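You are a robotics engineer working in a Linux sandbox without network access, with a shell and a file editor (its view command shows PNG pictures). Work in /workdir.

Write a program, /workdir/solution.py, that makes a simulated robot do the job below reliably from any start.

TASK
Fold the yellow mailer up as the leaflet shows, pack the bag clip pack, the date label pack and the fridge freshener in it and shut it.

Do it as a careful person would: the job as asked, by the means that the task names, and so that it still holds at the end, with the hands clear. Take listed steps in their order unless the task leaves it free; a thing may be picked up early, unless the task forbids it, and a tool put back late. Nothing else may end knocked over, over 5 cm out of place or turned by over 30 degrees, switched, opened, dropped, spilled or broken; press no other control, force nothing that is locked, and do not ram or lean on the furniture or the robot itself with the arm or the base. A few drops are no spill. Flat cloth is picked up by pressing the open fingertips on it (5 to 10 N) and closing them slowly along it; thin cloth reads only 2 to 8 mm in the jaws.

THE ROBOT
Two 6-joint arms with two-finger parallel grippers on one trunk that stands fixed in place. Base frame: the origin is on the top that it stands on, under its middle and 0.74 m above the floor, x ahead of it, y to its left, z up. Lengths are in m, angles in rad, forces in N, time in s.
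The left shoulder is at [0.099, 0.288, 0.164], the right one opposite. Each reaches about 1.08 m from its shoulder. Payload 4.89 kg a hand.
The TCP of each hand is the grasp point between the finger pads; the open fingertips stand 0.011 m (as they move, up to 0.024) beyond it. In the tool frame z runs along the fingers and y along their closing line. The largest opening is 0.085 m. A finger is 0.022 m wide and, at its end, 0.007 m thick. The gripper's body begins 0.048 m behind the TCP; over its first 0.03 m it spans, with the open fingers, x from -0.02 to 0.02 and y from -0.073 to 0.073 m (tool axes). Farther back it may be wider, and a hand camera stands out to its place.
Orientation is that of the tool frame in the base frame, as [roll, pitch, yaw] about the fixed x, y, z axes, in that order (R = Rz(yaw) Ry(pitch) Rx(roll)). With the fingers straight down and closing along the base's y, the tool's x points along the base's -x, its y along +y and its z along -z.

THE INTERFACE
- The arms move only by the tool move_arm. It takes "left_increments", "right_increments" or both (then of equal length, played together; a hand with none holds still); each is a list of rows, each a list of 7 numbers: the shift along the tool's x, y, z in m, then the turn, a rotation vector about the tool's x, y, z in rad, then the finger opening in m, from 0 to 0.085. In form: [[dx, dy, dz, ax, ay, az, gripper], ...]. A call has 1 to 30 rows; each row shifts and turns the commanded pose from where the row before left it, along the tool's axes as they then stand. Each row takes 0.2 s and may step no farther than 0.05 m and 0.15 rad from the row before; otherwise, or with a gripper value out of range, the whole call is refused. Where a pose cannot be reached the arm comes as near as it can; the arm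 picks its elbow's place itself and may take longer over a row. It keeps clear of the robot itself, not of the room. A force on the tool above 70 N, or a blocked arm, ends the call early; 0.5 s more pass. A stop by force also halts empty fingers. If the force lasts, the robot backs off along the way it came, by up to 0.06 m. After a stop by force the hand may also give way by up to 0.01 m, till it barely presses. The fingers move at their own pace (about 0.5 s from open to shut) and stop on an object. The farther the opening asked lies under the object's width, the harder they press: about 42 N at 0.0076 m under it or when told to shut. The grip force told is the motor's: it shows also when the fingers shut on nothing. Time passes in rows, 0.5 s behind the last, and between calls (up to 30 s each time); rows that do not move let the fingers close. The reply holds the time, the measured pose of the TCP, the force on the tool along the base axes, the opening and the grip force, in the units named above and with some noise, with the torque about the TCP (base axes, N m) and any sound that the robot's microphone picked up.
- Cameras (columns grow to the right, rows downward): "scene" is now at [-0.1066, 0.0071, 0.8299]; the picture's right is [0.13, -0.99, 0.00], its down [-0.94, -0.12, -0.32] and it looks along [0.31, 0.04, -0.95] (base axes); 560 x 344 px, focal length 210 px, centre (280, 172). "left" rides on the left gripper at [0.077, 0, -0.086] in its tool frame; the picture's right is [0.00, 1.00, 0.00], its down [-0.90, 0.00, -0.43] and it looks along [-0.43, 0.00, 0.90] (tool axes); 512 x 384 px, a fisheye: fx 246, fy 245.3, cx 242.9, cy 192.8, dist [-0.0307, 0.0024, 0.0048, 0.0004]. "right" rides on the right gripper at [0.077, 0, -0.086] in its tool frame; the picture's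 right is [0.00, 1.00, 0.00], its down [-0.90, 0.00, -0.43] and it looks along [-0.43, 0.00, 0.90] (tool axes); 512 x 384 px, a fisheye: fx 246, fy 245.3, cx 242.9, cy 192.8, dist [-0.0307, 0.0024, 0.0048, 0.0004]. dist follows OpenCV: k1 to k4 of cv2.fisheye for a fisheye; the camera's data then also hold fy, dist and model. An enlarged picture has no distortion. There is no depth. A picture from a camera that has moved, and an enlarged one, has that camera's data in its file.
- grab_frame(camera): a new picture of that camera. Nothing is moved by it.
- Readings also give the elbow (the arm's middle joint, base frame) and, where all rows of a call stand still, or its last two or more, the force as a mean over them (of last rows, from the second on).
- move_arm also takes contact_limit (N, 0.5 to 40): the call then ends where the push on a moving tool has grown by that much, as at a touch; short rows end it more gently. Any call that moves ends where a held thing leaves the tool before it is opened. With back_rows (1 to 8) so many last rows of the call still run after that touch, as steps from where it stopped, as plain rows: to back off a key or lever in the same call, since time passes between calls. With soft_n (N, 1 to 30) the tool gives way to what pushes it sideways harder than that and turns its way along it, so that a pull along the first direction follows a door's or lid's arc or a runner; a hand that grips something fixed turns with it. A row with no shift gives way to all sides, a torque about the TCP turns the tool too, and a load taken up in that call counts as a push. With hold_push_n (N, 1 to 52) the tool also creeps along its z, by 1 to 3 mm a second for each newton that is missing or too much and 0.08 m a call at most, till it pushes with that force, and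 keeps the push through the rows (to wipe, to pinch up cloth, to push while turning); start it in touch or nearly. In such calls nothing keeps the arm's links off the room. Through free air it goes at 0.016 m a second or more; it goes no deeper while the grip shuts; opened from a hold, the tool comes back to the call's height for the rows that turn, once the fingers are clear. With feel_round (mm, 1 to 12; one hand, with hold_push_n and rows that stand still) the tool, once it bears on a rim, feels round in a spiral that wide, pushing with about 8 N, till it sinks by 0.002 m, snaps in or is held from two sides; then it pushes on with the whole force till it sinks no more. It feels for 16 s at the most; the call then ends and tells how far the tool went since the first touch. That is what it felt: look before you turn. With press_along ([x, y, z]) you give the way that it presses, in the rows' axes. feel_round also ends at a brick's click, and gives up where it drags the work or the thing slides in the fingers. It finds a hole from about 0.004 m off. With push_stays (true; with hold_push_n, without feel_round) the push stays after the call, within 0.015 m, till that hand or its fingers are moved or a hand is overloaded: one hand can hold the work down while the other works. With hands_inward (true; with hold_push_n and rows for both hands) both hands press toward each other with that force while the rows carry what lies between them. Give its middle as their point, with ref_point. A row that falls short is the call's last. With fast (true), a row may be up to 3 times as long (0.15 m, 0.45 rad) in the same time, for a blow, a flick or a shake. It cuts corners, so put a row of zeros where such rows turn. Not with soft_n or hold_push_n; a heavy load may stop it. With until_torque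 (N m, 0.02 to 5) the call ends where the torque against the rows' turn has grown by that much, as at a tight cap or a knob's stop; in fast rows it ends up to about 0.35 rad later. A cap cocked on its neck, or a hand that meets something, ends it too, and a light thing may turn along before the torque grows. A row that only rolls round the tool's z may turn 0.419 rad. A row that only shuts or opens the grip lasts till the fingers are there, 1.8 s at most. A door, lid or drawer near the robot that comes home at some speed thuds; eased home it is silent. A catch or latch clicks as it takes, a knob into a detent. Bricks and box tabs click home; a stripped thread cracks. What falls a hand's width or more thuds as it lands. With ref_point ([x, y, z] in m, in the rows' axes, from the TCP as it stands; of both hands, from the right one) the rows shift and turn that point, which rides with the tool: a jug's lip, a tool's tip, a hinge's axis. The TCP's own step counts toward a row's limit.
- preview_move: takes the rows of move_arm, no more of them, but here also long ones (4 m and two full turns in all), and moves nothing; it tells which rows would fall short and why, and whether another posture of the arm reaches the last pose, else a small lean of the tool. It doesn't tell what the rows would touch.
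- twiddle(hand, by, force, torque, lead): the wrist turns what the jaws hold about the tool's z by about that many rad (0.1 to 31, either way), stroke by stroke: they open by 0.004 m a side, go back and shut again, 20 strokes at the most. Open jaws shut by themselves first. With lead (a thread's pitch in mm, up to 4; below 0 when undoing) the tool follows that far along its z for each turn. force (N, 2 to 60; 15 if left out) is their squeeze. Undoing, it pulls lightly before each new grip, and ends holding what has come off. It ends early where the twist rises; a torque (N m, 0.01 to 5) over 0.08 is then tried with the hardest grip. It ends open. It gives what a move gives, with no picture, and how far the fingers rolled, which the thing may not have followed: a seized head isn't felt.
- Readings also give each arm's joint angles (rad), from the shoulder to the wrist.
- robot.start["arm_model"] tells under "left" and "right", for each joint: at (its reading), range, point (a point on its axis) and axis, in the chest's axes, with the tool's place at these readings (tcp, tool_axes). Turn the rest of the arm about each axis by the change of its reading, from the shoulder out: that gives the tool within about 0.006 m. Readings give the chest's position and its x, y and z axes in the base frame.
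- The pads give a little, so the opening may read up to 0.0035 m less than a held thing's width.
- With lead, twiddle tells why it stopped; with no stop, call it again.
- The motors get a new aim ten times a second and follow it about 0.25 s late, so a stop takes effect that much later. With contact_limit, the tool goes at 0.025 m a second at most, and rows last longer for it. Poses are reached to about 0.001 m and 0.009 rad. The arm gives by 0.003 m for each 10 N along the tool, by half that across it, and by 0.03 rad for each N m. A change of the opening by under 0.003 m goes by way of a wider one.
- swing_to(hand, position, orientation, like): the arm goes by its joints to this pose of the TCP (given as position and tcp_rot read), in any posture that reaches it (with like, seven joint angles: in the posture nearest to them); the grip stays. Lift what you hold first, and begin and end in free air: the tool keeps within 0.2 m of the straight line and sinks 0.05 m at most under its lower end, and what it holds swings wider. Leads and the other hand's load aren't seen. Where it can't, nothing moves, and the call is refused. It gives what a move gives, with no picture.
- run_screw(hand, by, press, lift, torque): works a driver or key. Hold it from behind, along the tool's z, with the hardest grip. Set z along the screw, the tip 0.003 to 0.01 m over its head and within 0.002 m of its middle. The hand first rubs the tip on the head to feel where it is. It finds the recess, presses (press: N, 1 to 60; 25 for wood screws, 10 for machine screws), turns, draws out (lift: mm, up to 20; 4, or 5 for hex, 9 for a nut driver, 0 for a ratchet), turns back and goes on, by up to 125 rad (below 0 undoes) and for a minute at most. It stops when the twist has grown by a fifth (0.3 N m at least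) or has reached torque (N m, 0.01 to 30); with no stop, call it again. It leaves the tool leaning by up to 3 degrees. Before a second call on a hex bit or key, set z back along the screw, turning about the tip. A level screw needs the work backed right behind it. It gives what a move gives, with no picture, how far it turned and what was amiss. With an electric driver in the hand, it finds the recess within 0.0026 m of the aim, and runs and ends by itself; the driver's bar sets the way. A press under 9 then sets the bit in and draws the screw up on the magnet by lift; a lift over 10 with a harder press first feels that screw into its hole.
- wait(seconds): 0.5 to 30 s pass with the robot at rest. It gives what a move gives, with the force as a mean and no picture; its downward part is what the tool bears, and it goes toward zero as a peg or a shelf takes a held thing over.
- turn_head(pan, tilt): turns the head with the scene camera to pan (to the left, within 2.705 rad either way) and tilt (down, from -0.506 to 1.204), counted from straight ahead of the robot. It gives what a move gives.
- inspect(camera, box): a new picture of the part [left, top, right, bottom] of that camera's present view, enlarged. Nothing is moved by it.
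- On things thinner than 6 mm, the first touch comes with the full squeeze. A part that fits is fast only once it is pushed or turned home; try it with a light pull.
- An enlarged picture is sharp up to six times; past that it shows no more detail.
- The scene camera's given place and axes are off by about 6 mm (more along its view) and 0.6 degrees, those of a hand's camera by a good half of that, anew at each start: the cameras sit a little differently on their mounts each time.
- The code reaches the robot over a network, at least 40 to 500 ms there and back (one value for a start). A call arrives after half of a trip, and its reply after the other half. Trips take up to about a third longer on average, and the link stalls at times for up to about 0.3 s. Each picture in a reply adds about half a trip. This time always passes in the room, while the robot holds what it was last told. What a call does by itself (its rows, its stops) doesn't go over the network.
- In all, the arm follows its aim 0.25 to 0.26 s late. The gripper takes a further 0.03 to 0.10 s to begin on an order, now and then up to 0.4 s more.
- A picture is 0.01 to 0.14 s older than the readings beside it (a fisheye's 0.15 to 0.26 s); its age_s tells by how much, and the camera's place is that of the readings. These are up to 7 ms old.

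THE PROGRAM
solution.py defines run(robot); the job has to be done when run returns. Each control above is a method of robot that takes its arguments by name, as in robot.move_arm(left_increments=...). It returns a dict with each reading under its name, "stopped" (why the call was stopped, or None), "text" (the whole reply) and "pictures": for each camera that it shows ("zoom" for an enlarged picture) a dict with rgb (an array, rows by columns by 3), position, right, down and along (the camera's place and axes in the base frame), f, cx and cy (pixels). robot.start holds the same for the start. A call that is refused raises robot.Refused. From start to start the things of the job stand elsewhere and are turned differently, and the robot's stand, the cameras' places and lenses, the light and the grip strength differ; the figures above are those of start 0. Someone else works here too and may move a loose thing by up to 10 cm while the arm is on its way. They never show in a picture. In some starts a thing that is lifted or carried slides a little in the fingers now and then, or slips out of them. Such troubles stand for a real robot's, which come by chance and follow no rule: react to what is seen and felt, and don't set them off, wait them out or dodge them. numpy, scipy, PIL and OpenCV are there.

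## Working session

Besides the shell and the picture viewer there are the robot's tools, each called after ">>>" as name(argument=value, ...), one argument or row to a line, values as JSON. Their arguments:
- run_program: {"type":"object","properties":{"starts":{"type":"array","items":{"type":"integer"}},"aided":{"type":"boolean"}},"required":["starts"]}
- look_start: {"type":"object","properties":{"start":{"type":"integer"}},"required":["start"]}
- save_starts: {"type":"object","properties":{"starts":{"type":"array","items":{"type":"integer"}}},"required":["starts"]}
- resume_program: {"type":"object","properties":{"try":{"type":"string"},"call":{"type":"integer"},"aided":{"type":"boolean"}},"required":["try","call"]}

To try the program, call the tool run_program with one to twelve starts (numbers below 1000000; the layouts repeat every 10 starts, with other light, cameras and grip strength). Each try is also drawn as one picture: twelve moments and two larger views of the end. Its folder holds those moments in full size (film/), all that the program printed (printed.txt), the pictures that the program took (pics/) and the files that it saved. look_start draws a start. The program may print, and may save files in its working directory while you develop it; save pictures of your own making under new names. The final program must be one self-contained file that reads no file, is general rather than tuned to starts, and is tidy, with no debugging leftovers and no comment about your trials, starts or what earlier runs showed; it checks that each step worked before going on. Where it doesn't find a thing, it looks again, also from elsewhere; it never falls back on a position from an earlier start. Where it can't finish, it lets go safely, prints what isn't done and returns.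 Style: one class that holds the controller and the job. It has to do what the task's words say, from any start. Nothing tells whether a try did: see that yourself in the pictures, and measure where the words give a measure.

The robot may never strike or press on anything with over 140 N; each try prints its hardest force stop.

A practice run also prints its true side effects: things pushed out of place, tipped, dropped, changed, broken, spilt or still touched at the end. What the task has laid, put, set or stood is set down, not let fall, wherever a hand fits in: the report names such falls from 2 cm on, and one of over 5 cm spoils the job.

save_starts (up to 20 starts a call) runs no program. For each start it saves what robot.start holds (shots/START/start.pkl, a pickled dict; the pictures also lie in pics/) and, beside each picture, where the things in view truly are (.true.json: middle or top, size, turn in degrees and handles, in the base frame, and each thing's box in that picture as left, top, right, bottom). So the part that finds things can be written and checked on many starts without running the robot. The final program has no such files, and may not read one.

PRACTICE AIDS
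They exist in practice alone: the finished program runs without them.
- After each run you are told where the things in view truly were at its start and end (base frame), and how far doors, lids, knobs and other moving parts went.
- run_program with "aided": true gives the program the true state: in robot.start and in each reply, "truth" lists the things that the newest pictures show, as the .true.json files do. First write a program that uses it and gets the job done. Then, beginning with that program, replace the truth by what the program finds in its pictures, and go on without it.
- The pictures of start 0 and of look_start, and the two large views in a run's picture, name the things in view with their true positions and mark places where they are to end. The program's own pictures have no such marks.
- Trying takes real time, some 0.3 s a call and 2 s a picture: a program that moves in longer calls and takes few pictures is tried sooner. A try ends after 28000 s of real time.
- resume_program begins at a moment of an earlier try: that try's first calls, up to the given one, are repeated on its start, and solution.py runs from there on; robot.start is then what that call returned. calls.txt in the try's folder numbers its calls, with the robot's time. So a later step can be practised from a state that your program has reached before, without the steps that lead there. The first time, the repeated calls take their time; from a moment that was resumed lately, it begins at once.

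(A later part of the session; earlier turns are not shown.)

```bash
cd /workdir && cat src/30_fold.py src/40_sides.py
```

```text
    # ---- Holding the mailer down ----

    def on_top(self, point, tool, opening=0.0):
        """The tips resting on a level face, round this point of the mailer."""
        rise = PAD[0] * abs(tool[2, 0]) + (PAD[1] + opening / 2) * abs(tool[2, 1])
        return self.at(point + rise * UP + (opening > 0) * tips_short(opening) * tool[:, 2], tool, opening)

    def press(self, hand, pose, newtons=26):
        """From just above it, press the tips on a spot."""
        tip, tool, opening = pose
        depth = min(newtons, 26) / STIFFNESS
        self.go(hand, *[(tip + height * UP, tool, opening) for height in (0.012, 0.004, 0.0, -0.5 * depth, -depth)])
        self.bear_down(hand, newtons)

    def bear_down(self, hand, newtons):
        for _ in range(4):
            missing = newtons - self.force(hand)[2]
            if missing < 0.15 * newtons:
                return
            self.go(hand, self.shifted(hand, -UP * min(0.005, 1.1 * missing / STIFFNESS)))
        if self.force(hand)[2] < 0.5 * newtons:
            raise Failed(f"the {self.real(hand)} hand finds nothing to press on")

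    def release(self, hand, rise=0.03):
        """Lift the tips off; open ones have been spread by the push and so are told to open a little."""
        opening = self.opening[hand] and min(0.085, self.reply[hand + "_gripper_width"] + 0.005)
        tip, tool = self.measured(hand)
        self.move({hand: [(tip + 0.002 * UP, tool, opening)]})
        self.go(hand, self.shifted(hand, rise * UP))

    def best_path(self, hand, options, other):
        """Of several ways to do a step, given in the mailer's axes, the one with the most room."""
        paths = [[self.at(*pose) for pose in path] for path in options]
        return max(paths, key=lambda path: self.room_for(hand, path[::3] + path[-1:], self.arm(OTHER[hand], other)))

    def hold_and_approach(self, holder, hold, start, newtons=26):
        """Hold the mailer with one hand, with the other one ready to begin. No hold: it pinches its side wall."""
        if hold is None:
            self.pinch_side(holder)
        if hold is None or self.force(holder)[2] > 0.4 * newtons and np.linalg.norm((self.measured(holder)[0] - hold[0])[:2]) < 0.012:
            self.travel(OTHER[holder], start)
            if hold is not None:
                self.bear_down(holder, newtons)
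            return
        for hand in HANDS:
            if self.force(hand)[2] > 5:
                self.release(hand)
        self.approach({holder: (hold[0] + 0.03 * UP, *hold[1:]), OTHER[holder]: start})
        self.confirm()
        self.press(holder, hold, newtons)

    def follow(self, hand, path, **options):
        self.go(hand, *[self.at(*pose) for pose in path], **options)

    def draw_back(self):
        """Let go of the card and take the hands up, but for one that holds a finished side wall."""
        for hand in HANDS:
            if self.pinches(hand):
                continue
            if self.carried == hand:
                self.put_back(hand)
            if self.force(hand)[2] > 5:
                self.release(hand)
            if self.opening[hand] < 0.02 and self.reply[hand + "_gripper_width"] > 0.0015:
                self.move({hand: [self.shifted(hand, 0, 0.045)]})
            if self.aim[hand][0][2] < 0.16:
                self.move({hand: [self.backed(self.shifted(hand, 0), max(0.04, 0.13 - self.aim[hand][0][2]))]}, step=0.015)

    def lean_on(self, hand, out, newtons, most):
        """Creep inward till the fingers push with this force; an edge has to be met within most."""
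        tip, tool = self.aim[hand]
        for _ in range(4):
            self.go(hand, *[self.shifted(hand, 0)] * 9, hold_push_n=newtons, press_along=tool.T @ -out)
            if (tip - self.aim[hand][0]) @ out > most:
                break
            if self.force(hand) @ out > newtons - 2.5:
                return
        raise Failed("the fingers missed the edge of the card")

    def scoop(self, hand, hold, hinge, out, length, top, cameras):
        """Take a flat panel's edge up by the friction of a pad, so that it stays a little off the table."""
        frame = turn(UP, self.place[2])
        angles, outward = np.linspace(0.06 / length, top, int(top * length / 0.9) + 2), frame @ out
        ways = [[pad_on_edge(hinge, out, angle, length, leaning(out, 6, camera)) for angle in angles] for camera in cameras]
        tip, tool, opening = self.best_path(hand, ways, hold)[0]
        self.hold_and_approach(OTHER[hand], hold, (tip + 0.005 * outward + 0.035 * UP, tool, opening), 32)
        self.go(hand, *[(tip + 0.005 * outward + height * UP, tool, opening) for height in (0.012, 0.004, 0.001, -0.001)])
        for _ in range(4):
            if not 1.5 < self.force(hand)[2] < 5 and self.measured(hand)[0][2] > tip[2] - 0.005:
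                self.go(hand, self.shifted(hand, UP * (self.force(hand)[2] - 3.5) / 2500))
        self.lean_on(hand, outward, 12, 0.016)
        off = self.aim[hand][0] - tip
        for low, high in zip(angles, angles[1:]):
            shares = np.linspace(0, 1, 11)[1:] ** 1.5 if low == angles[0] else np.array([0.12, 0.3, 0.55, 0.8, 1.0])
            poses = [self.at(*pad_on_edge(hinge, out, angle, length, frame.T @ tool)) for angle in low + shares * (high - low)]
            self.go(hand, *[(at + off, tool, opening) for at, _, _ in poses])
            if self.force(hand) @ outward < 1.8:
                break
            radial = np.cos(np.radians(high)) * outward + np.sin(np.radians(high)) * UP
            off = off + 0.00015 * (self.force(hand) @ radial - 11) * outward
        self.go(hand, self.shifted(hand, 0.008 * outward), self.shifted(hand, 0.025 * outward + 0.02 * UP))

    def free_edge(self, panel, point, hinge, out):
        """Angle and distance from a crease to the underside of a free edge, as the card now stands."""
        rotation, shift = panel_frames((0, 0, 0), self.creases)[panel]
        chord = rotation @ point + shift - hinge - CARD / 2 * UP
        return np.degrees(np.arctan2(chord[2], chord @ out)), np.hypot(chord[2], chord @ out)

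    def edge_height(self, panel, point):
        return outer_face(self.creases, panel, *point[:2])[0][2]

    def under_edge(self, hinge, out, angle, length, tool):
        """How far the tips can reach past an edge and still clear the table."""
        room = on_edge(hinge, out, angle, length, tool)[2] - PAD[0] * abs(tool[2, 0]) - 0.002
        if room < 0.003:
            raise Failed("the card lies too flat for a finger to get under it")
        return min(0.022, room / -tool[2, 2])

    # ---- Front and back walls ----

    def work_line(self):
        """Where across the blank the left hand fits in between the mast and its own base."""
        return max(0.026, self.place[1] - 0.123)

    def hold_floor(self):
        return self.on_top(np.array([self.work_line() + 0.004, 0.034, CARD]), leaning(unit(X + Y), 25, unit(X + Y)))

    def scoop_end(self, end):
        """Lift the edge of the front wall (end -1) or of the tuck flap (end 1) off the table."""
        length, top = (WALL, 48) if end < 0 else (FLAP_END - LID, 39)
        self.loose = ("front",) if end < 0 else ("lid", "flap")
        self.scoop("left", self.hold_floor(), np.array([self.work_line(), -HALF_Y if end < 0 else LID, 0]), end * Y, length, top, (X, -X))
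        self.creases.update({"front": 20} if end < 0 else {"lid": 8})
        self.locate()

    def hold_side(self):
        return self.on_top(np.array([0.205, 0, CARD]), leaning(X, 12, X), 0.062)

    def overhangs(self):
        return self.at(FLAP_END * Y, np.eye(3))[0][0] > self.table[1] + 0.04

    def raise_back(self):
        """Swing back wall, lid and flap up by the flap's edge, without sliding on it, so that the lid stays straight."""
        hinge, outward = np.array([0.055, HALF_Y, 0]), turn(UP, self.place[2]) @ Y
        start, length = self.free_edge("flap", FLAP_END * Y, hinge, Y)

        def tool(angle):
            return leaning(Y, 40 if self.overhangs() else np.interp(angle, (28, 70), (8, 35)), -Y)

        overlap = 0.025 if self.overhangs() else self.under_edge(hinge, Y, start, length, tool(start))
        first = self.at(on_edge(hinge, Y, start, length, tool(start), overlap), tool(start))
        self.hold_and_approach("right", self.hold_side(), self.backed((first[0] + 0.01 * outward, *first[1:]), 0.05))
        self.loose = ("back", "lid", "flap")
        self.go("left", *[self.backed((first[0] + 0.01 * outward, *first[1:]), back) for back in (0.008, 0)])
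        if self.overhangs():
            self.go("left", first)
        else:
            self.lean_on("left", outward, 5, 0.03)
        off = self.aim["left"][0] - first[0]
        poses = [self.at(on_edge(hinge, Y, angle, length - 0.0025 * min(1, (angle - start) / 12), tool(angle), overlap), tool(angle))
                 for angle in start + (58 - start) * np.linspace(0, 1, 26)[1:] ** 1.3]
        self.go("left", *[(tip + off, *rest) for tip, *rest in poses])
        self.check("rising", "left")
        radius = length - overlap + 0.003
        self.follow("left", [(on_panel(hinge, Y, angle, radius + 0.00006 * (angle - 60), tool(angle)), tool(angle)) for angle in range(64, 137, 6)])
        self.check("up", "left")
        self.follow("left", [(on_panel(hinge, Y, angle, radius, tool(angle)), tool(angle)) for angle in range(124, 63, -12)] +
                    [(on_panel(hinge, Y, 56, length + 0.03, tool(90)), tool(90))])
        self.creases["back"] = 62
        self.locate()
        self.expect(self.creases["back"] > 40, "the back wall has not come up")

    def fold_back(self):
        hinge, start = np.array([0.08, HALF_Y, 0]), self.creases["back"]
        angles = [start - 10, *np.linspace(start, 124, 8), *OVERFOLD]
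        tools = [leaning(Y, np.interp(angle, (70, 140), (46, 30)), Y) for angle in angles]
        poses = [self.at(on_panel(hinge, Y, angle, overfold_radius(angle), tool), tool) for angle, tool in zip(angles, tools)]
        self.hold_and_approach("right", self.hold_side(), self.backed(poses[0], 0.05))
        self.bear_down("right", 38)
        self.loose = ("back", "lid", "flap")
        self.go("left", *poses, step=0.02)
        self.check("over", "left")
        self.go("left", *poses[-4::-2], poses[0], self.backed(poses[0], 0.05), step=0.025)
        self.creases.update(back=74, lid=0)
        self.locate()
        self.expect(self.creases["back"] > 62, "the back wall does not stay up")

    def fold_front(self):
        hinge, tool = np.array([self.work_line(), -HALF_Y, 0]), leaning(-Y, 28, -Y)
        start = self.creases["front"]
        overlap = min(0.014, self.under_edge(hinge, -Y, start, WALL, tool))
        first = on_edge(hinge, -Y, start, WALL, tool, overlap) - 0.012 * Y
        self.hold_and_approach("right", self.hold_floor(), self.at(first + 0.04 * UP, tool))
        self.bear_down("right", 40)
        self.loose = ("front",)
        rising = [(on_edge(hinge, -Y, angle, WALL - 0.002, tool, overlap), tool) for angle in np.arange(start, 60, 8)]
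        over = [(on_panel(hinge, -Y, angle, min(overfold_radius(angle), 0.063), tool), tool) for angle in (*range(65, 125, 10), *OVERFOLD)]
        self.follow("left", [(first, tool)] + rising + over, step=0.012)
        self.check("over", "left")
        self.follow("left", over[-4::-2] + over[:1] + [(over[0][0] + 0.06 * UP, tool)], step=0.02)
        self.creases["front"] = 80
        self.locate()
        self.expect(self.creases["front"] > 70, "the front wall does not stay up")

    def front_wall(self):
        self.bring_to(FOR_WALLS)
        if self.creases["front"] < 14:
            self.scoop_end(-1)
        self.fold_front()

    def back_wall(self):
        self.bring_to(FOR_WALLS)
        if self.creases["back"] < 40:
            if not self.overhangs() and self.edge_height("flap", FLAP_END * Y) < 0.012:
                self.scoop_end(1)
            self.raise_back()
        self.fold_back()

    # ---- Moving the box by one of its walls ----

    def box_room(self, hand, grip, route):
        """The room that an arm has while it leads the box along a route with this grip."""
        here, rooms = self.place, []
        for self.place in route:
            pose = self.at(*grip)
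            room = self.room_for(hand, [pose], self.arm(OTHER[hand], self.rest_poses(OTHER[hand])[0]))
            if room > -1:
                room = min(room, point_gap(tuple(part[:9] for part in self.arm(hand, pose)), self.obstacles()))
            rooms.append(room)
        self.place = here
        return min(rooms)

    def squeeze(self, hand, thickness):
        """Shut the fingers, all in one go so that they press with their whole force, on a wall this thick."""
        self.go(hand, self.shifted(hand, 0, 0.0))
        if not -0.0022 < self.reply[hand + "_gripper_width"] - thickness < 0.002:
            raise Failed("the fingers missed the wall")

    def pinch_side(self, hand):
        """Take hold of the finished side wall on this hand's side."""
        if not self.pinches(hand):
            grip = self.at(*self.side_grip(1 if hand == "right" else -1), 0.035)
            self.draw_back()
            self.make_way(hand)
            self.travel(hand, self.backed(grip, 0.07))
            self.confirm()
            self.go(hand, grip, step=0.015)
            self.squeeze(hand, DOUBLE_WALL)

    def pinch_front(self, hand, grip, look=False):
        """Take the front wall between the fingers from above, which stands it upright."""
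        tip, tool, _ = self.at(grip[0] - 0.012 * Y, grip[1])
        self.travel(hand, (tip + 0.055 * UP, tool, 0.05))
        if look:
            self.confirm()
        self.go(hand, *[(tip + height * UP, tool, 0.05) for height in (0.04, 0.025, 0.01, 0)], self.at(*grip, 0.035))
        self.squeeze(hand, CARD)
        self.creases["front"] = 82

    def lead(self, hand, grip, goal):
        """Slide the box, held by a wall, to another place."""
        poses = []
        for self.place in route_between(self.place, goal):
            poses.append(self.at(*grip[:2]))
        self.go(hand, *poses, poses[-1])

    def unpinch(self, hand):
        self.go(hand, self.shifted(hand, 0, 0.035))
        self.go(hand, self.shifted(hand, 0.065 * UP), step=0.025)

    def shift_box(self, goal):
        route = route_between(self.place, goal)
        grips = [(hand, (np.array([x, -HALF_Y, 0.045]), axes(-UP, camera)))
                 for hand in HANDS for x in (0.05, -0.05) for camera in (X, -X)]
        hand, grip = max(grips, key=lambda each: self.box_room(*each, route[[0, len(route) // 2, -1]]))
        self.draw_back()
        self.make_way(hand)
        self.pinch_front(hand, grip, look=True)
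        self.lead(hand, grip, goal)
        self.unpinch(hand)

    def bring_to(self, goal, slack=0.012):
        """Get the mailer to a place, by whatever part of it can be held by now."""
        self.place[2] = goal[2] + (self.place[2] - goal[2] + 180) % 360 - 180
        if np.abs((self.place - goal) / (slack, slack, 400 * slack)).max() < 1:
            return
        if self.locked:
            route = route_between(self.place, goal)
            side = max(self.locked[::-1], key=lambda side: min(0.01, self.box_room(HANDS[side > 0], self.side_grip(side), route[[0, -1]])))
            hand = HANDS[side > 0]
            if self.pinches(OTHER[hand]):
                self.unpinch(OTHER[hand])
            self.pinch_side(hand)
            self.draw_back()
            self.make_way(hand)
            self.lead(hand, self.side_grip(side), goal)
            self.go(hand, self.shifted(hand, -0.003 * UP))
        elif self.creases["front"] > 55:
            self.shift_box(goal)
        else:
            self.draw_back()
            return self.slide_blank()
        self.locate()

    # ---- Ears and side walls ----

    def side_hold(self, side):
        """For the first side the other hand presses the floor down; for the second it pinches the first."""
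        return self.on_top(np.array([-0.055, 0, CARD]), leaning(-Y, 4, -Y), 0.05) if side > 0 else None

    def fold_ear(self, side, end):
        hand, wall = HANDS[side > 0], "back" if end > 0 else "front"
        path = [self.at(*pose) for pose in ear_path(side, end, self.creases[wall], 156)]
        self.hold_and_approach(OTHER[hand], self.side_hold(side), self.backed(path[0], 0.04))
        self.loose = (ear := (wall + " ear", side),)
        self.go(hand, *path, path[-1], step=0.014)
        self.check("ear", hand)
        self.go(hand, *path[-3:12:-2], path[12], self.backed(path[12], 0.09), step=0.02)
        self.creases[ear] = 80
        self.locate()
        self.expect(self.creases[ear] > 74, "an ear does not stay in")

    def scoop_side(self, side):
        self.loose = (("outer", side), ("inner", side))
        self.scoop(HANDS[side > 0], self.side_hold(side), np.array([side * 0.18, 0, 0]), side * X, SIDE_END - 0.18, 50, (-Y,))
        self.creases["top", side], self.creases["inner", side] = 5, 15
        self.locate()

    def raise_side(self, side):
        """Stand the inner wall up, pinch it, and lift the outer wall by it."""
        hand, out, hinge = HANDS[side > 0], side * X, np.array([side * 0.18, 0, 0])
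        start, length = self.free_edge(("inner", side), SIDE_END * out, hinge, out)
        tool, outward = leaning(out, 10, -Y), turn(UP, self.place[2]) @ out
        overlap = min(0.016, self.under_edge(hinge, out, start, length, tool))
        first = self.at(*pad_on_edge(hinge, out, start, length, tool, 0.06, overlap))
        self.hold_and_approach(OTHER[hand], self.side_hold(side), self.backed((first[0] + 0.008 * outward, *first[1:]), 0.04))
        self.loose = (("outer", side), ("inner", side))
        self.go(hand, *[self.backed((first[0] + 0.008 * outward, *first[1:]), back) for back in (0.008, 0)])
        self.lean_on(hand, outward, 5, 0.025)
        off = self.aim[hand][0] - first[0]
        poses = [self.at(*pad_on_edge(hinge, out, angle, length, tool, 0.06, np.interp(angle, (45, 80), (overlap, 0.03))))
                 for angle in start + (80 - start) * np.linspace(0, 1, 20)[1:] ** 1.3]

        def pinched(angle, lean, opening=0.0):
            a, tool = np.radians(angle), leaning(out, lean, -Y)
            crease = HALF_X * out + (WALL_TOP - HALF_X + 0.003) * (np.cos(a) * out + np.sin(a) * UP) + CARD / 2 * UP
            return self.at(crease - 0.043 * tool[:, 2], tool, opening)

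        self.go(hand, *[(tip + off, *rest) for tip, *rest in poses], pinched(0, 10, 0.04), pinched(0, 10, 0.03))
        self.check("standing", hand)
        self.squeeze(hand, CARD)
        self.go(hand, *[pinched(angle, np.interp(angle, (0, 75), (10, -12))) for angle in range(5, 76, 5)], step=0.012)
        self.check("up", hand)
        self.go(hand, pinched(60, 0), pinched(45, 10))
        self.go(hand, self.shifted(hand, 0, 0.06))
        self.go(hand, self.backed(self.shifted(hand, 0.015 * outward), 0.05))
        self.creases.update({("outer", side): 36, ("top", side): 8, ("inner", side): 24})
        self.locate()
        self.expect(self.creases["outer", side] > 22, "a side wall has not come up")

    def roll_side(self, side):
        """Stand a side wall up and roll its inner wall over till it nearly meets the ears."""
        hand = HANDS[side > 0]
        path = [self.at(*pose) for pose in roll_path(side, self.creases["outer", side] - 10)]
        self.hold_and_approach(OTHER[hand], self.side_hold(side), self.backed(path[0], 0.05))
        self.loose = (("outer", side), ("inner", side))
        self.go(hand, *path[:-5], step=0.012)
        self.go(hand, *path[-5:], path[-1], step=0.006)
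        self.check("rolled", hand)
        self.creases.update({("outer", side): 88, ("top", side): 16, ("inner", side): 108, ("front ear", side): 90, ("back ear", side): 90})

    def hold_back_wall(self, hand):
        """From the side, pinch the back wall and its open ear, which stands the wall upright."""
        out = X if hand == "right" else -X
        tip, tool = 0.091 * out + (0, HALF_Y, 0.028), leaning(out, 55, out)
        wide = self.at(tip + 0.014 * Y, tool, 0.065)
        self.travel(hand, self.backed(wide, 0.085))
        self.go(hand, wide, self.at(tip, tool, 0.04), step=0.02)
        self.squeeze(hand, CARD)
        self.creases["back"] = 88

    def side_grip(self, side, lean=-3, height=0.03):
        return np.array([side * 0.0995, 0, height]), turn(X, lean) @ axes(-UP, -Y)

    def lock_side(self, side):
        """Pinch the rolled wall flat, then slide down it till the palm presses its top and the tabs click home."""
        hand = HANDS[side > 0]
        tip, tool = self.side_grip(side, 18, 0.036)
        self.go(hand, self.at(tip - side * 0.0135 * X + 0.006 * UP, tool, 0.042), self.at(tip - side * 0.0065 * X, tool, 0.036), step=0.006)
        clicks = self.clicks
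        for lean in (18, 10, 24):
            self.go(hand, self.shifted(hand, 0, 0.0))
            self.go(hand, self.at(tip, tool))
            self.check("shut", hand)
            self.go(hand, self.at(tip, tool, 0.014))
            self.go(hand, self.at(*self.side_grip(side, lean, 0.016), 0.014), step=0.006)
            self.go(hand, self.shifted(hand, 0, DOUBLE_WALL - 0.001))
            for _ in range(9):
                if self.clicks >= clicks + 2 or self.force(hand)[2] > 42:
                    break
                self.go(hand, *[self.shifted(hand, -0.0035 * UP)] * 2)
            self.check("pressed", hand)
            self.go(hand, self.shifted(hand, 0.003 * UP), self.shifted(hand, 0.006 * UP, 0.016))
            self.go(hand, self.at(tip, tool, 0.016), step=0.008)
            if self.clicks >= clicks + 2:
                break
        self.expect(self.clicks > clicks, "the tabs of a side wall did not click home")
        self.go(hand, self.at(*self.side_grip(side), 0.016), step=0.008)
        self.squeeze(hand, DOUBLE_WALL)
        self.creases.update({("outer", side): 90, ("top", side): 79, ("inner", side): 101, "front": 83, "back": 83})
        self.locked.append(side)
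        self.loose = ()

    def bend_lid_back(self, hand):
        """Bend the lid back a little, out of the way of the hands."""
        hinge, tool = np.array([-0.05, HALF_Y, WALL]), leaning(-Y, 30, -Y)
        path = [self.at(on_panel(hinge, -Y, angle, 0.085, tool), tool) for angle in (55, 70, 85, 100, 115, 130, 140, 140)]
        self.hold_and_approach(OTHER[hand], None, path[0])
        self.loose = ("lid", "flap")
        self.go(hand, *path[1:], step=0.02)
        self.check("lid back", hand)
        self.go(hand, *path[-3:1:-1])
        self.creases["lid"] = -15
        self.locate()
        self.expect(self.creases["back"] + self.creases["lid"] < 80, "the lid does not stay back")

    def side_wall(self, side):
        """Ears in, outer wall up, inner wall rolled in till its tabs click."""
        if side < 0 and self.creases["back"] + self.creases["lid"] > 80 and self.creases["outer", side] < 22:
            self.bend_lid_back("left")
        self.bring_to(FOR_RIGHT if side > 0 else FOR_LEFT)
        for end, ear in ((1, "back ear"), (-1, "front ear")):
            if self.creases[ear, side] < 74:
                self.fold_ear(side, end)
        if self.creases["outer", side] < 22:
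            if self.edge_height(("inner", side), SIDE_END * side * X) < 0.012:
                self.scoop_side(side)
            self.raise_side(side)
        self.roll_side(side)
        if side > 0:
            # The wall's top only clears the ears while front and back wall stand upright; later the first side sees to that.
            self.release("left", 0.1)
            self.pinch_front("left", (np.array([-0.04, -HALF_Y, 0.045]), axes(-UP, -X)))
            self.unpinch("left")
            self.hold_back_wall("left")
        self.lock_side(side)
        self.draw_back()
        self.locate()
```

```bash
cd /workdir && cat src/05_paths.py src/07_sight.py
```

```text
def on_panel(hinge, out, angle, radius, tool):
    """The tips touching the underside of a panel that has been raised by angle from the way out."""
    a = np.radians(angle)
    along, under = np.cos(a) * out + np.sin(a) * UP, np.sin(a) * out - np.cos(a) * UP
    return tip_on(hinge + CARD / 2 * (UP + under) + radius * along, under, tool)


def overfold_radius(angle):
    """Where to push a wall that is folded far over: sliding toward the crease, friction keeps the blank from moving."""
    return np.interp(angle, (124, 160), (0.066, 0.052))


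def on_edge(hinge, out, angle, length, tool, overlap=0.0):
    """The side of the fingers against the free edge of a panel, with the tips reaching past it by overlap."""
    a = np.radians(angle)
    along, under = np.cos(a) * out + np.sin(a) * UP, np.sin(a) * out - np.cos(a) * UP
    across = unit(out - tool[:, 2] * (out @ tool[:, 2]))
    width = sum(half * abs(across @ tool[:, i]) for i, half in enumerate(PAD))
    return hinge + CARD / 2 * (UP + under) + length * along + width * across + overlap * tool[:, 2]


def pad_at(point, out, tool, opening):
    """The open hand with the end of its outer finger's pad at a point."""
    across = np.sign(tool[:, 1] @ out) * tool[:, 1]
    return point - opening / 2 * across + tips_short(opening) * tool[:, 2], tool, opening


def pad_on_edge(hinge, out, angle, length, tool, opening=SCOOP_OPENING, overlap=0.0):
    """The open hand with the pad of its outer finger against the free edge of a panel."""
    a = np.radians(angle)
    along, under = np.cos(a) * out + np.sin(a) * UP, np.sin(a) * out - np.cos(a) * UP
    return pad_at(hinge + CARD / 2 * (UP + under) + length * along + overlap * tool[:, 2], out, tool, opening)


def roll_path(side, start):
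    """The open hand stands a side wall up with its inner finger and rolls the inner wall over, up to the ears."""
    out, path = side * X, []
    tool = leaning(out, 15, -Y)
    for angle in np.append(np.arange(start, 85, 10), 90):
        a = np.radians(angle)
        touch = HALF_X * out + 0.122 * (np.cos(a) * out + np.sin(a) * UP) + 0.013 * out
        path.append(pad_at(touch, -out, tool, 0.065))
    for angle in np.arange(15, 121, 15):
        a, lean = np.radians(angle), np.interp(angle, (100, 150), (15, 0))
        crease = HALF_X * out + (WALL + CARD / 2) * UP + (INNER - WALL_TOP) * (np.cos(a / 2) * UP - np.sin(a / 2) * out)
        face = np.cos(a) * out + np.sin(a) * UP
        touch = crease + 0.045 * (np.cos(a) * UP - np.sin(a) * out) + CARD / 2 * face
        touch += out * np.interp(angle, (15, 60, 90, 105), (0.012, 0.0075, 0.004, 0))
        apart = (HALF_X + 0.003 - touch @ out) / np.cos(np.radians(lean)) if angle > 90 else 0.065
        path.append(pad_at(touch, -out, turn(X, 18 * angle / 120) @ leaning(out, lean, -Y), apart))
    return path


def ear_path(side, end, wall_angle, top):
    """Round an ear of the front (end -1) or back (end 1) wall, pushing it low down and near its tip."""
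    path, height, tilt = [], 0.021, np.radians(wall_angle)
    for angle in np.linspace(-25, top, 25):
        a = np.radians(angle)
        along, normal = np.array([side * np.cos(a), -end * np.sin(a), 0]), np.array([side * np.sin(a), end * np.cos(a), 0])
        swing = np.interp(angle, (-25, 30, 125), (-3, 8, -35)) if end > 0 else np.clip(angle - 110, -10, 5)
        toward = heading(swing) * (side, 1, 1)
        tool = leaning(toward, 46, toward) if end > 0 else leaning(toward, 35, heading(swing - np.interp(angle, (-10, 80), (0, 90))) * (side, 1, 1))
        point = np.array([side * EAR, end * (HALF_Y + height / np.tan(tilt)), 0]) + 0.037 * along + CARD / 2 * normal
        tip = tip_on(point, normal, tool)
        path.append((np.array([tip[0], tip[1], 0.015]), tool))
    return [(path[0][0] + 0.028 * end * Y, path[0][1])] + path


def outer_face(creases, panel, x, y):
    """A point of the flat blank on the outer face of a panel, that face's normal, and where the blank's y now points."""
    rotation, shift = panel_frames((0, 0, 0), creases)[panel]
    return rotation @ (x, y, -CARD / 2) + shift, -rotation[:, 2], rotation[:, 1]


def wing_path(side, creases, top):
    """Round a wing of the standing lid with the shut fingers, till it lies nearly on the lid."""
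    path = []
    for angle in np.linspace(-22, top, 26):
        gives = np.interp(angle, (0, 45, 90, 170), (0, 8, 0, -10))
        point, normal, along = outer_face({**creases, ("wing", side): angle, "lid": creases["lid"] + gives},
                                          ("wing", side), side * (WING + 0.046), LID + 0.062)
        tool = axes(-along - np.interp(angle, (0, 60), (0.4, 0.55)) * normal, -Y)
        path.append((tip_on(point, normal, tool), tool))
    return path


def flap_path(creases, camera):
    """The tuck flap between the fingers, turned forward about its crease while the lid leans back."""
    path = []
    for angle in np.linspace(0, 105, 16):
        point, normal, along = outer_face({**creases, "flap": angle, "lid": creases["lid"] - 0.15 * angle}, "flap", 0, FLAP + 0.03)
        path.append((point - CARD / 2 * normal, axes(-along, camera)))
    return path


def closing_path(creases, camera):
    """The front finger of the open hand brings the lid down by its flap and tucks that in; the rear one presses it home."""
    path, opening, start = [], 0.044, 180 - creases["back"] - creases["lid"]
    for rise in (*np.linspace(start, 50, 12, endpoint=False), *range(50, -1, -2)):
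        shape = {**creases, "lid": 180 - creases["back"] - rise, "flap": np.interp(rise, (32, 50, 75), (108, 92, creases["flap"] + 8))}
        tool = leaning(Y, np.interp(rise, (0, 14, 24, 32, 50, 110), (14, 4, -22, -22, -8, 40)), camera)
        by_flap = pad_at(outer_face(shape, "flap", 0, FLAP + 0.028)[0], -Y, tool, opening)
        by_lid = pad_at(outer_face(shape, "lid", 0, FLAP - 0.028)[0], Y, tool, opening)
        share = np.interp(rise, (24, 32), (1, 0))
        path.append((share * by_lid[0] + (1 - share) * by_flap[0], tool, opening))
    return path


def projected(view, points):
    """Column and row of points in a picture."""
    local = (points - view.position) @ view.axes
    radius = np.hypot(local[..., 0], local[..., 1]) + 1e-9
    bent = np.interp(np.arctan2(radius, local[..., 2]), *view.lens)
    return view.centre + view.focal * local[..., :2] * (bent / radius)[..., None]


def kinds_at(view, points):
    """What a picture shows at these points."""
    pixels = np.clip(projected(view, points), 0, np.array(view.kinds.shape[::-1]) - 1).astype(int)
    return view.kinds[pixels[..., 1], pixels[..., 0]]


def make_view(picture, robot_parts):
    """A picture with its lens, how yellow each pixel is, and what kind of thing each pixel shows."""
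    angles = np.linspace(0, 1.5, 1500)
    radii = angles * np.polyval([*picture["dist"][::-1], 1], angles ** 2) if "dist" in picture else np.tan(angles)
    view = SimpleNamespace(position=np.array(picture["position"], float), lens=(angles, radii),
                           axes=np.column_stack([picture[way] for way in ("right", "down", "along")]),
                           focal=np.array([picture["f"], picture.get("fy", picture["f"])]),
                           centre=np.array([picture["cx"], picture["cy"]]))
    rgb = cv2.GaussianBlur(picture["rgb"].astype(np.float32), (0, 0), 0.7)
    height, width = rgb.shape[:2]
    flat = (np.stack(np.meshgrid(np.arange(2, width, 4), np.arange(2, height, 4)), -1) - view.centre) / view.focal
    radius = np.linalg.norm(flat, axis=-1, keepdims=True) + 1e-9
    angle = np.interp(radius, radii, angles)
    rays = (np.concatenate([flat / radius * np.sin(angle), np.cos(angle)], -1) @ view.axes.T).reshape(-1, 3)
    ends = view.position + rays * np.clip(view.position[2] / np.maximum(-rays[:, 2:], 1e-3), 0.01, 1.5)
    hidden = capsule_gaps((np.broadcast_to(view.position, ends.shape), ends, np.zeros(len(ends))), robot_parts).min(1) < 0.002
    hidden |= angle.ravel() > (1.05 if "dist" in picture else 1.5)
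    near = ~hidden & (ends[:, 2] < 1e-6) & (np.abs(ends[:, :2] - (0.13, 0)) < (0.21, 0.5)).all(1)

    red, green, blue = np.moveaxis(rgb, -1, 0)
    light = red + green + blue + 20
    blueness = (blue - red) / light
    samples = np.column_stack([part[2::4, 2::4].ravel() for part in (blueness, light)])
    samples = samples[near & (samples[:, 0] > 0)]
    table_blueness, table_light = np.median(samples, 0) if len(samples) > 30 else (0.14, 350)
    view.yellow = (red + green) / 2 - blue
    view.dark = light < 0.42 * table_light
    view.kinds = np.select(
        [cv2.resize(hidden.reshape(flat.shape[:2]).astype(np.uint8), (width, height), interpolation=cv2.INTER_NEAREST) > 0,
         (blueness < -0.17) & (green - blue > 0.4 * (red - blue)) & (red > green),
         (red - green > 0.09 * light) & (green - blue < 0.3 * (red - blue)),
         green - np.maximum(red, blue) > 0.03 * light,
         (blueness > table_blueness + 0.11) & (green - red < 0.62 * (blue - red)),
         (blueness > min(0.42 * table_blueness, table_blueness - 0.075)) & (light < 1.7 * table_light),
         light > 1.2 * table_light],
        [HIDDEN, YELLOW, RED, GREEN, BLUE, TABLE, WHITE], GREY)
    view.kinds[[0, -1]] = view.kinds[:, [0, -1]] = HIDDEN
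    return view


def template(*parts):
    """Points of a thing, each with what it counts to see each kind of thing there. parts: (points, {kind: gain})."""
    return (np.concatenate([points for points, _ in parts]),
            np.concatenate([np.tile([gains.get(kind, 0) for kind in range(8)], (len(points), 1)) / len(points) for points, gains in parts]))


def grid(*axes_values):
    return np.reshape(np.meshgrid(*axes_values, indexing="ij"), (len(axes_values), -1)).T


def match(views, thing, places):
    """How well the pictures show a thing at each of these places."""
    (points, gains), scores = thing, []
    for some in np.array_split(places, len(places) * len(points) // 100000 + 1):
        spot = some[:, :1] + 1j * some[:, 1:2] + np.exp(1j * np.radians(some[:, 2:])) * (points[:, 0] + 1j * points[:, 1])
        moved = np.stack([spot.real, spot.imag, np.broadcast_to(points[:, 2], spot.shape)], -1)
        scores.append(sum(gains[np.arange(len(points)), kinds_at(view, moved)].sum(1) for view in views))
    return np.concatenate(scores)


def best_match(views, thing, places, step):
    """The score and the place at which a thing fits best, refined from the best of places that are step apart."""
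    found = []
    for place in places[np.argsort(-match(views, thing, places))[:4]]:
        for share in (0.5, 0.25, 0.12, 0.06):
            around = place + grid(*[np.arange(-2, 3)] * 3) * step * share
            scores = match(views, thing, around)
            place = around[scores >= scores.max() - 1e-9].mean(0)
        found.append((scores.max(), place))
    return max(found, key=lambda each: each[0], default=(0.0, None))


def pack_template(name):
    """The top of a pack: a white stripe with print on it between two coloured ones."""
    length, width, height = PACKS[name]
    along, own = np.linspace(-0.47, 0.47, 13) * length, PACK_COLOURS[name]
    others = {YELLOW: -1, RED: -1, GREEN: -1, BLUE: -1, TABLE: -0.2 if own == BLUE else -1}
    rim = outline_points(np.array([(1, 1), (-1, 1), (-1, -1), (1, -1)]) * (length / 2 + 0.005, width / 2 + 0.005), 0.008)
    return template((grid(along, np.array([-0.43, -0.25, 0.25, 0.43]) * width, [height]), {**others, own: 0.9}),
                    (grid(along, np.array([-0.13, 0, 0.13]) * width, [height]), {**others, own: -0.1, WHITE: 0.8, GREY: 0.3}),
                    (np.column_stack([rim, np.full(len(rim), height)]), {TABLE: 0.2, YELLOW: 0.2, WHITE: -0.6}),
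                    (grid(np.array([-0.6, -0.54, 0.54, 0.6]) * length, np.array([-0.13, 0.13]) * width, [height]), {WHITE: -0.6}))


def blank_template():
    inside = cKDTree(FLAT_POINTS)
    around = grid(np.arange(-0.28, 0.29, 0.02), np.arange(-0.16, 0.34, 0.02), [0])
    around = around[np.abs(inside.query(around)[0] - 0.027) < 0.008]
    return template((FLAT_POINTS[::6], {YELLOW: 1, TABLE: -1, WHITE: -1, GREY: -0.3}), (around, {YELLOW: -1}))


def leaflet_face(across, up):
    """Points on the leaflet, which leans back on its prop."""
    lean = np.radians(LEAFLET_LEAN)
    return grid(across, up) @ [(1, 0, 0), (0, np.sin(lean), np.cos(lean))]


def leaflet_template():
    columns, rows = np.array([-0.135, 0, 0.135]), np.array([0.05, 0.14, 0.23])
    paper = np.concatenate([leaflet_face([-0.203, -0.068, 0.068, 0.203], rows + 0.04), leaflet_face(np.linspace(-0.2, 0.2, 7), [0.006, 0.29])])
    return template((leaflet_face(columns, rows), {YELLOW: 1.2, WHITE: -0.3, GREY: -0.2, TABLE: -1}), (paper, {WHITE: 0.4, GREY: 0.2, YELLOW: -1, TABLE: -1}),
                    (grid(np.linspace(-0.2, 0.2, 7), [-0.012], [0]), {TABLE: 0.3, WHITE: -0.3}))


def blank_rim():
    """Points along the edges of all panels: panel, point, way along the edge, way out, and whether the card is cut there."""
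    rows = []
    for number, (_, _, _, outline) in enumerate(PANELS.values()):
        corners = np.column_stack([outline, np.zeros(len(outline))])
        for a, b in zip(corners, np.roll(corners, -1, 0)):
            along, count = unit(b - a), int(np.linalg.norm(b - a) / 0.008)
            out = cross(along, UP) * np.sign(cross(along, UP) @ (a - corners.mean(0)))
            rows += [(number, a + (b - a) * (i + 0.5) / count, along, out) for i in range(count)]
    panel, point, along, out = map(np.array, zip(*rows))
    return panel, point, along, out, ~on_panels(np.repeat((point + 0.0015 * out)[:, None], len(PANELS), 1)).any(1)


def on_panels(points):
    """For points of the flat blank, one for each panel in every row, whether each lies on its panel."""
    pixels = np.clip((points[..., :2] + 0.32) * 2000, 0, 1279).astype(int)
    return PANEL_MAP[pixels[..., 1], pixels[..., 0]] == np.arange(len(PANELS))


def panel_map():
    picture = np.full((1280, 1280), 255, np.uint8)
    for number, (_, _, _, outline) in enumerate(PANELS.values()):
        cv2.fillConvexPoly(picture, ((np.array(outline) + 0.32) * 2000).astype(np.int32), number)
    return picture


def panels_met(origin, points, rotations, shifts):
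    """For the ray to each point: at how many times the point's distance it meets each panel, if it does."""
    start = np.einsum("pij,pi->pj", rotations, origin - shifts)
    ways = ((points - origin) @ rotations).transpose(1, 0, 2)
    times = -start[:, 2] / (ways[..., 2] + 1e-12)
    return np.where(on_panels(start + times[..., None] * ways) & (times > 0), times, np.inf)


def edges_in(view, place, creases, reach, panels):
    """Look for the card's edges within reach of where they should be.

    For each piece of edge that should show: its panel, its point, the way across it, how far along that way it is
    seen, how clearly, and the size of a pixel there.
    """
    rotations, shifts = map(np.array, zip(*panel_frames(place, creases).values()))
    panel, point, along, out, cut = (part[panels[RIM[0]]] for part in RIM)
    point, along, out = (np.einsum("nij,nj->ni", rotations[panel], part) for part in (point, along, out))
    normal, ray = rotations[panel, :, 2], point + shifts[panel] - view.position
    distance = np.linalg.norm(ray, axis=1, keepdims=True)
    across = np.cross(along, ray / distance)
    length = np.linalg.norm(across, axis=1, keepdims=True) + 1e-9
    across *= np.sign((across * out).sum(1, keepdims=True)) / length
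    pixel, face = distance / view.focal[0], -np.sign((normal * ray).sum(1, keepdims=True)) * normal
    point = view.position + ray + CARD / 2 * np.where(cut[:, None], face, across)
    cut_shows = cut & (-CARD * (face * across).sum(1) > 0.8 * pixel[:, 0])
    inner, outer = (panels_met(view.position, point + side * (1.5 * pixel + 0.001) * across, rotations, shifts) for side in (-1, 1))
    inner[np.arange(len(panel)), panel] = outer[np.arange(len(panel)), panel] = np.inf
    shows = (np.minimum(inner, outer).min(1) > 1) & (cut_shows | np.isinf(outer.min(1))) & (length[:, 0] > 0.35)
    shows &= ((across * out).sum(1) * 0.04 > 3 * pixel[:, 0]) & (distance[:, 0] > 0.06)
    shows &= (kinds_at(view, point[:, None] + np.array([-4, 4])[:, None] * (pixel * across)[:, None]) != HIDDEN).all(1)
    panel, point, across, pixel = (part[shows] for part in (panel, point, across, pixel))
    if not len(panel):
        return panel, point, across, *np.zeros((3, 0))

    span = reach + 1.5 * pixel
    offsets = span * np.linspace(-1, 1, 25)

    def sample(picture, shift):
        spots = projected(view, point[:, None] + (offsets + shift)[..., None] * across[:, None]).astype(np.float32) - 0.5
        return cv2.remap(picture, spots, None, cv2.INTER_LINEAR)

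    half = np.maximum(1.2 * pixel, span / 20)
    inside = sample(view.yellow, -half)
    drop = (inside - sample(view.yellow, half)) / (inside.max(1, keepdims=True).clip(30) + 20) * (inside > 25)
    drop *= sample(view.dark.astype(np.float32), CARD + 3 * pixel) < 0.5
    best = np.argmax((drop * (1 - 0.5 * (offsets / span) ** 2))[:, 1:-1], 1) + 1
    before, peak, after = (drop[np.arange(len(best)), best + i] for i in (-1, 0, 1))
    between = np.clip((after - before) / (2 * np.maximum(2 * peak - before - after, 1e-6)), -1, 1)
    return panel, point, across, span[:, 0] * ((best + between) / 12 - 1), np.clip((peak - 0.15) / 0.25, 0, 1), pixel[:, 0]


def edges_found(views, place, creases, reach, panels):
    """For each piece of edge that should show, how well it does: from 0 to 1."""
    seen = [edges_in(view, place, creases, reach, panels)[3:] for view in views]
    return np.concatenate([clear / (1 + (off / (0.6 * reach + pixel)) ** 4) for off, clear, pixel in seen])


def edge_equations(view, place, creases, reach, panels):
    """Weighted equations for the changes that would bring the edges to where they are seen.

    Columns: the mailer's place (3), the creases, the camera's shift and turn (6), and the right-hand side.
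    """
    panel, point, across, off, clear, pixel = edges_in(view, place, creases, reach, panels)
    frames, columns = panel_frames(place, creases), [across[:, 0], across[:, 1]]
    pivots = [(frames["floor"][1], UP, True)]
    for name, (_, at, way, _) in list(PANELS.items())[1:]:
        rotation, shift = frames[name]
        pivots.append((rotation @ (*at, 0) + shift, rotation @ (way[1], -way[0], 0), CARRIES[name][panel]))
    columns += [np.radians(np.cross(point - pivot, across) @ axis) * carried for pivot, axis, carried in pivots]
    camera = -np.column_stack([across, np.radians(np.cross(point - view.position, across)).reshape(-1, 3)])
    noise = np.hypot(0.0006, 0.5 * pixel)
    weight = clear / noise / (1 + (off / (0.3 * reach + noise)) ** 2)
    return np.column_stack([*columns, camera, off]) * weight[:, None]


def carries(name, other):
    return other is not None and (name == other or carries(name, PANELS[other][0]))


WORK_AREA = np.concatenate([grid(np.arange(0.15, 0.43, 0.02), np.arange(-0.29, 0.3, 0.02), [0]),
                            grid(np.arange(0.15, 0.35, 0.02), np.arange(0.3, 0.41, 0.02), [0])])
PANEL_MAP = panel_map()
RIM = blank_rim()
CARRIES = {name: np.array([carries(name, other) for other in PANELS]) for name in PANELS}
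```

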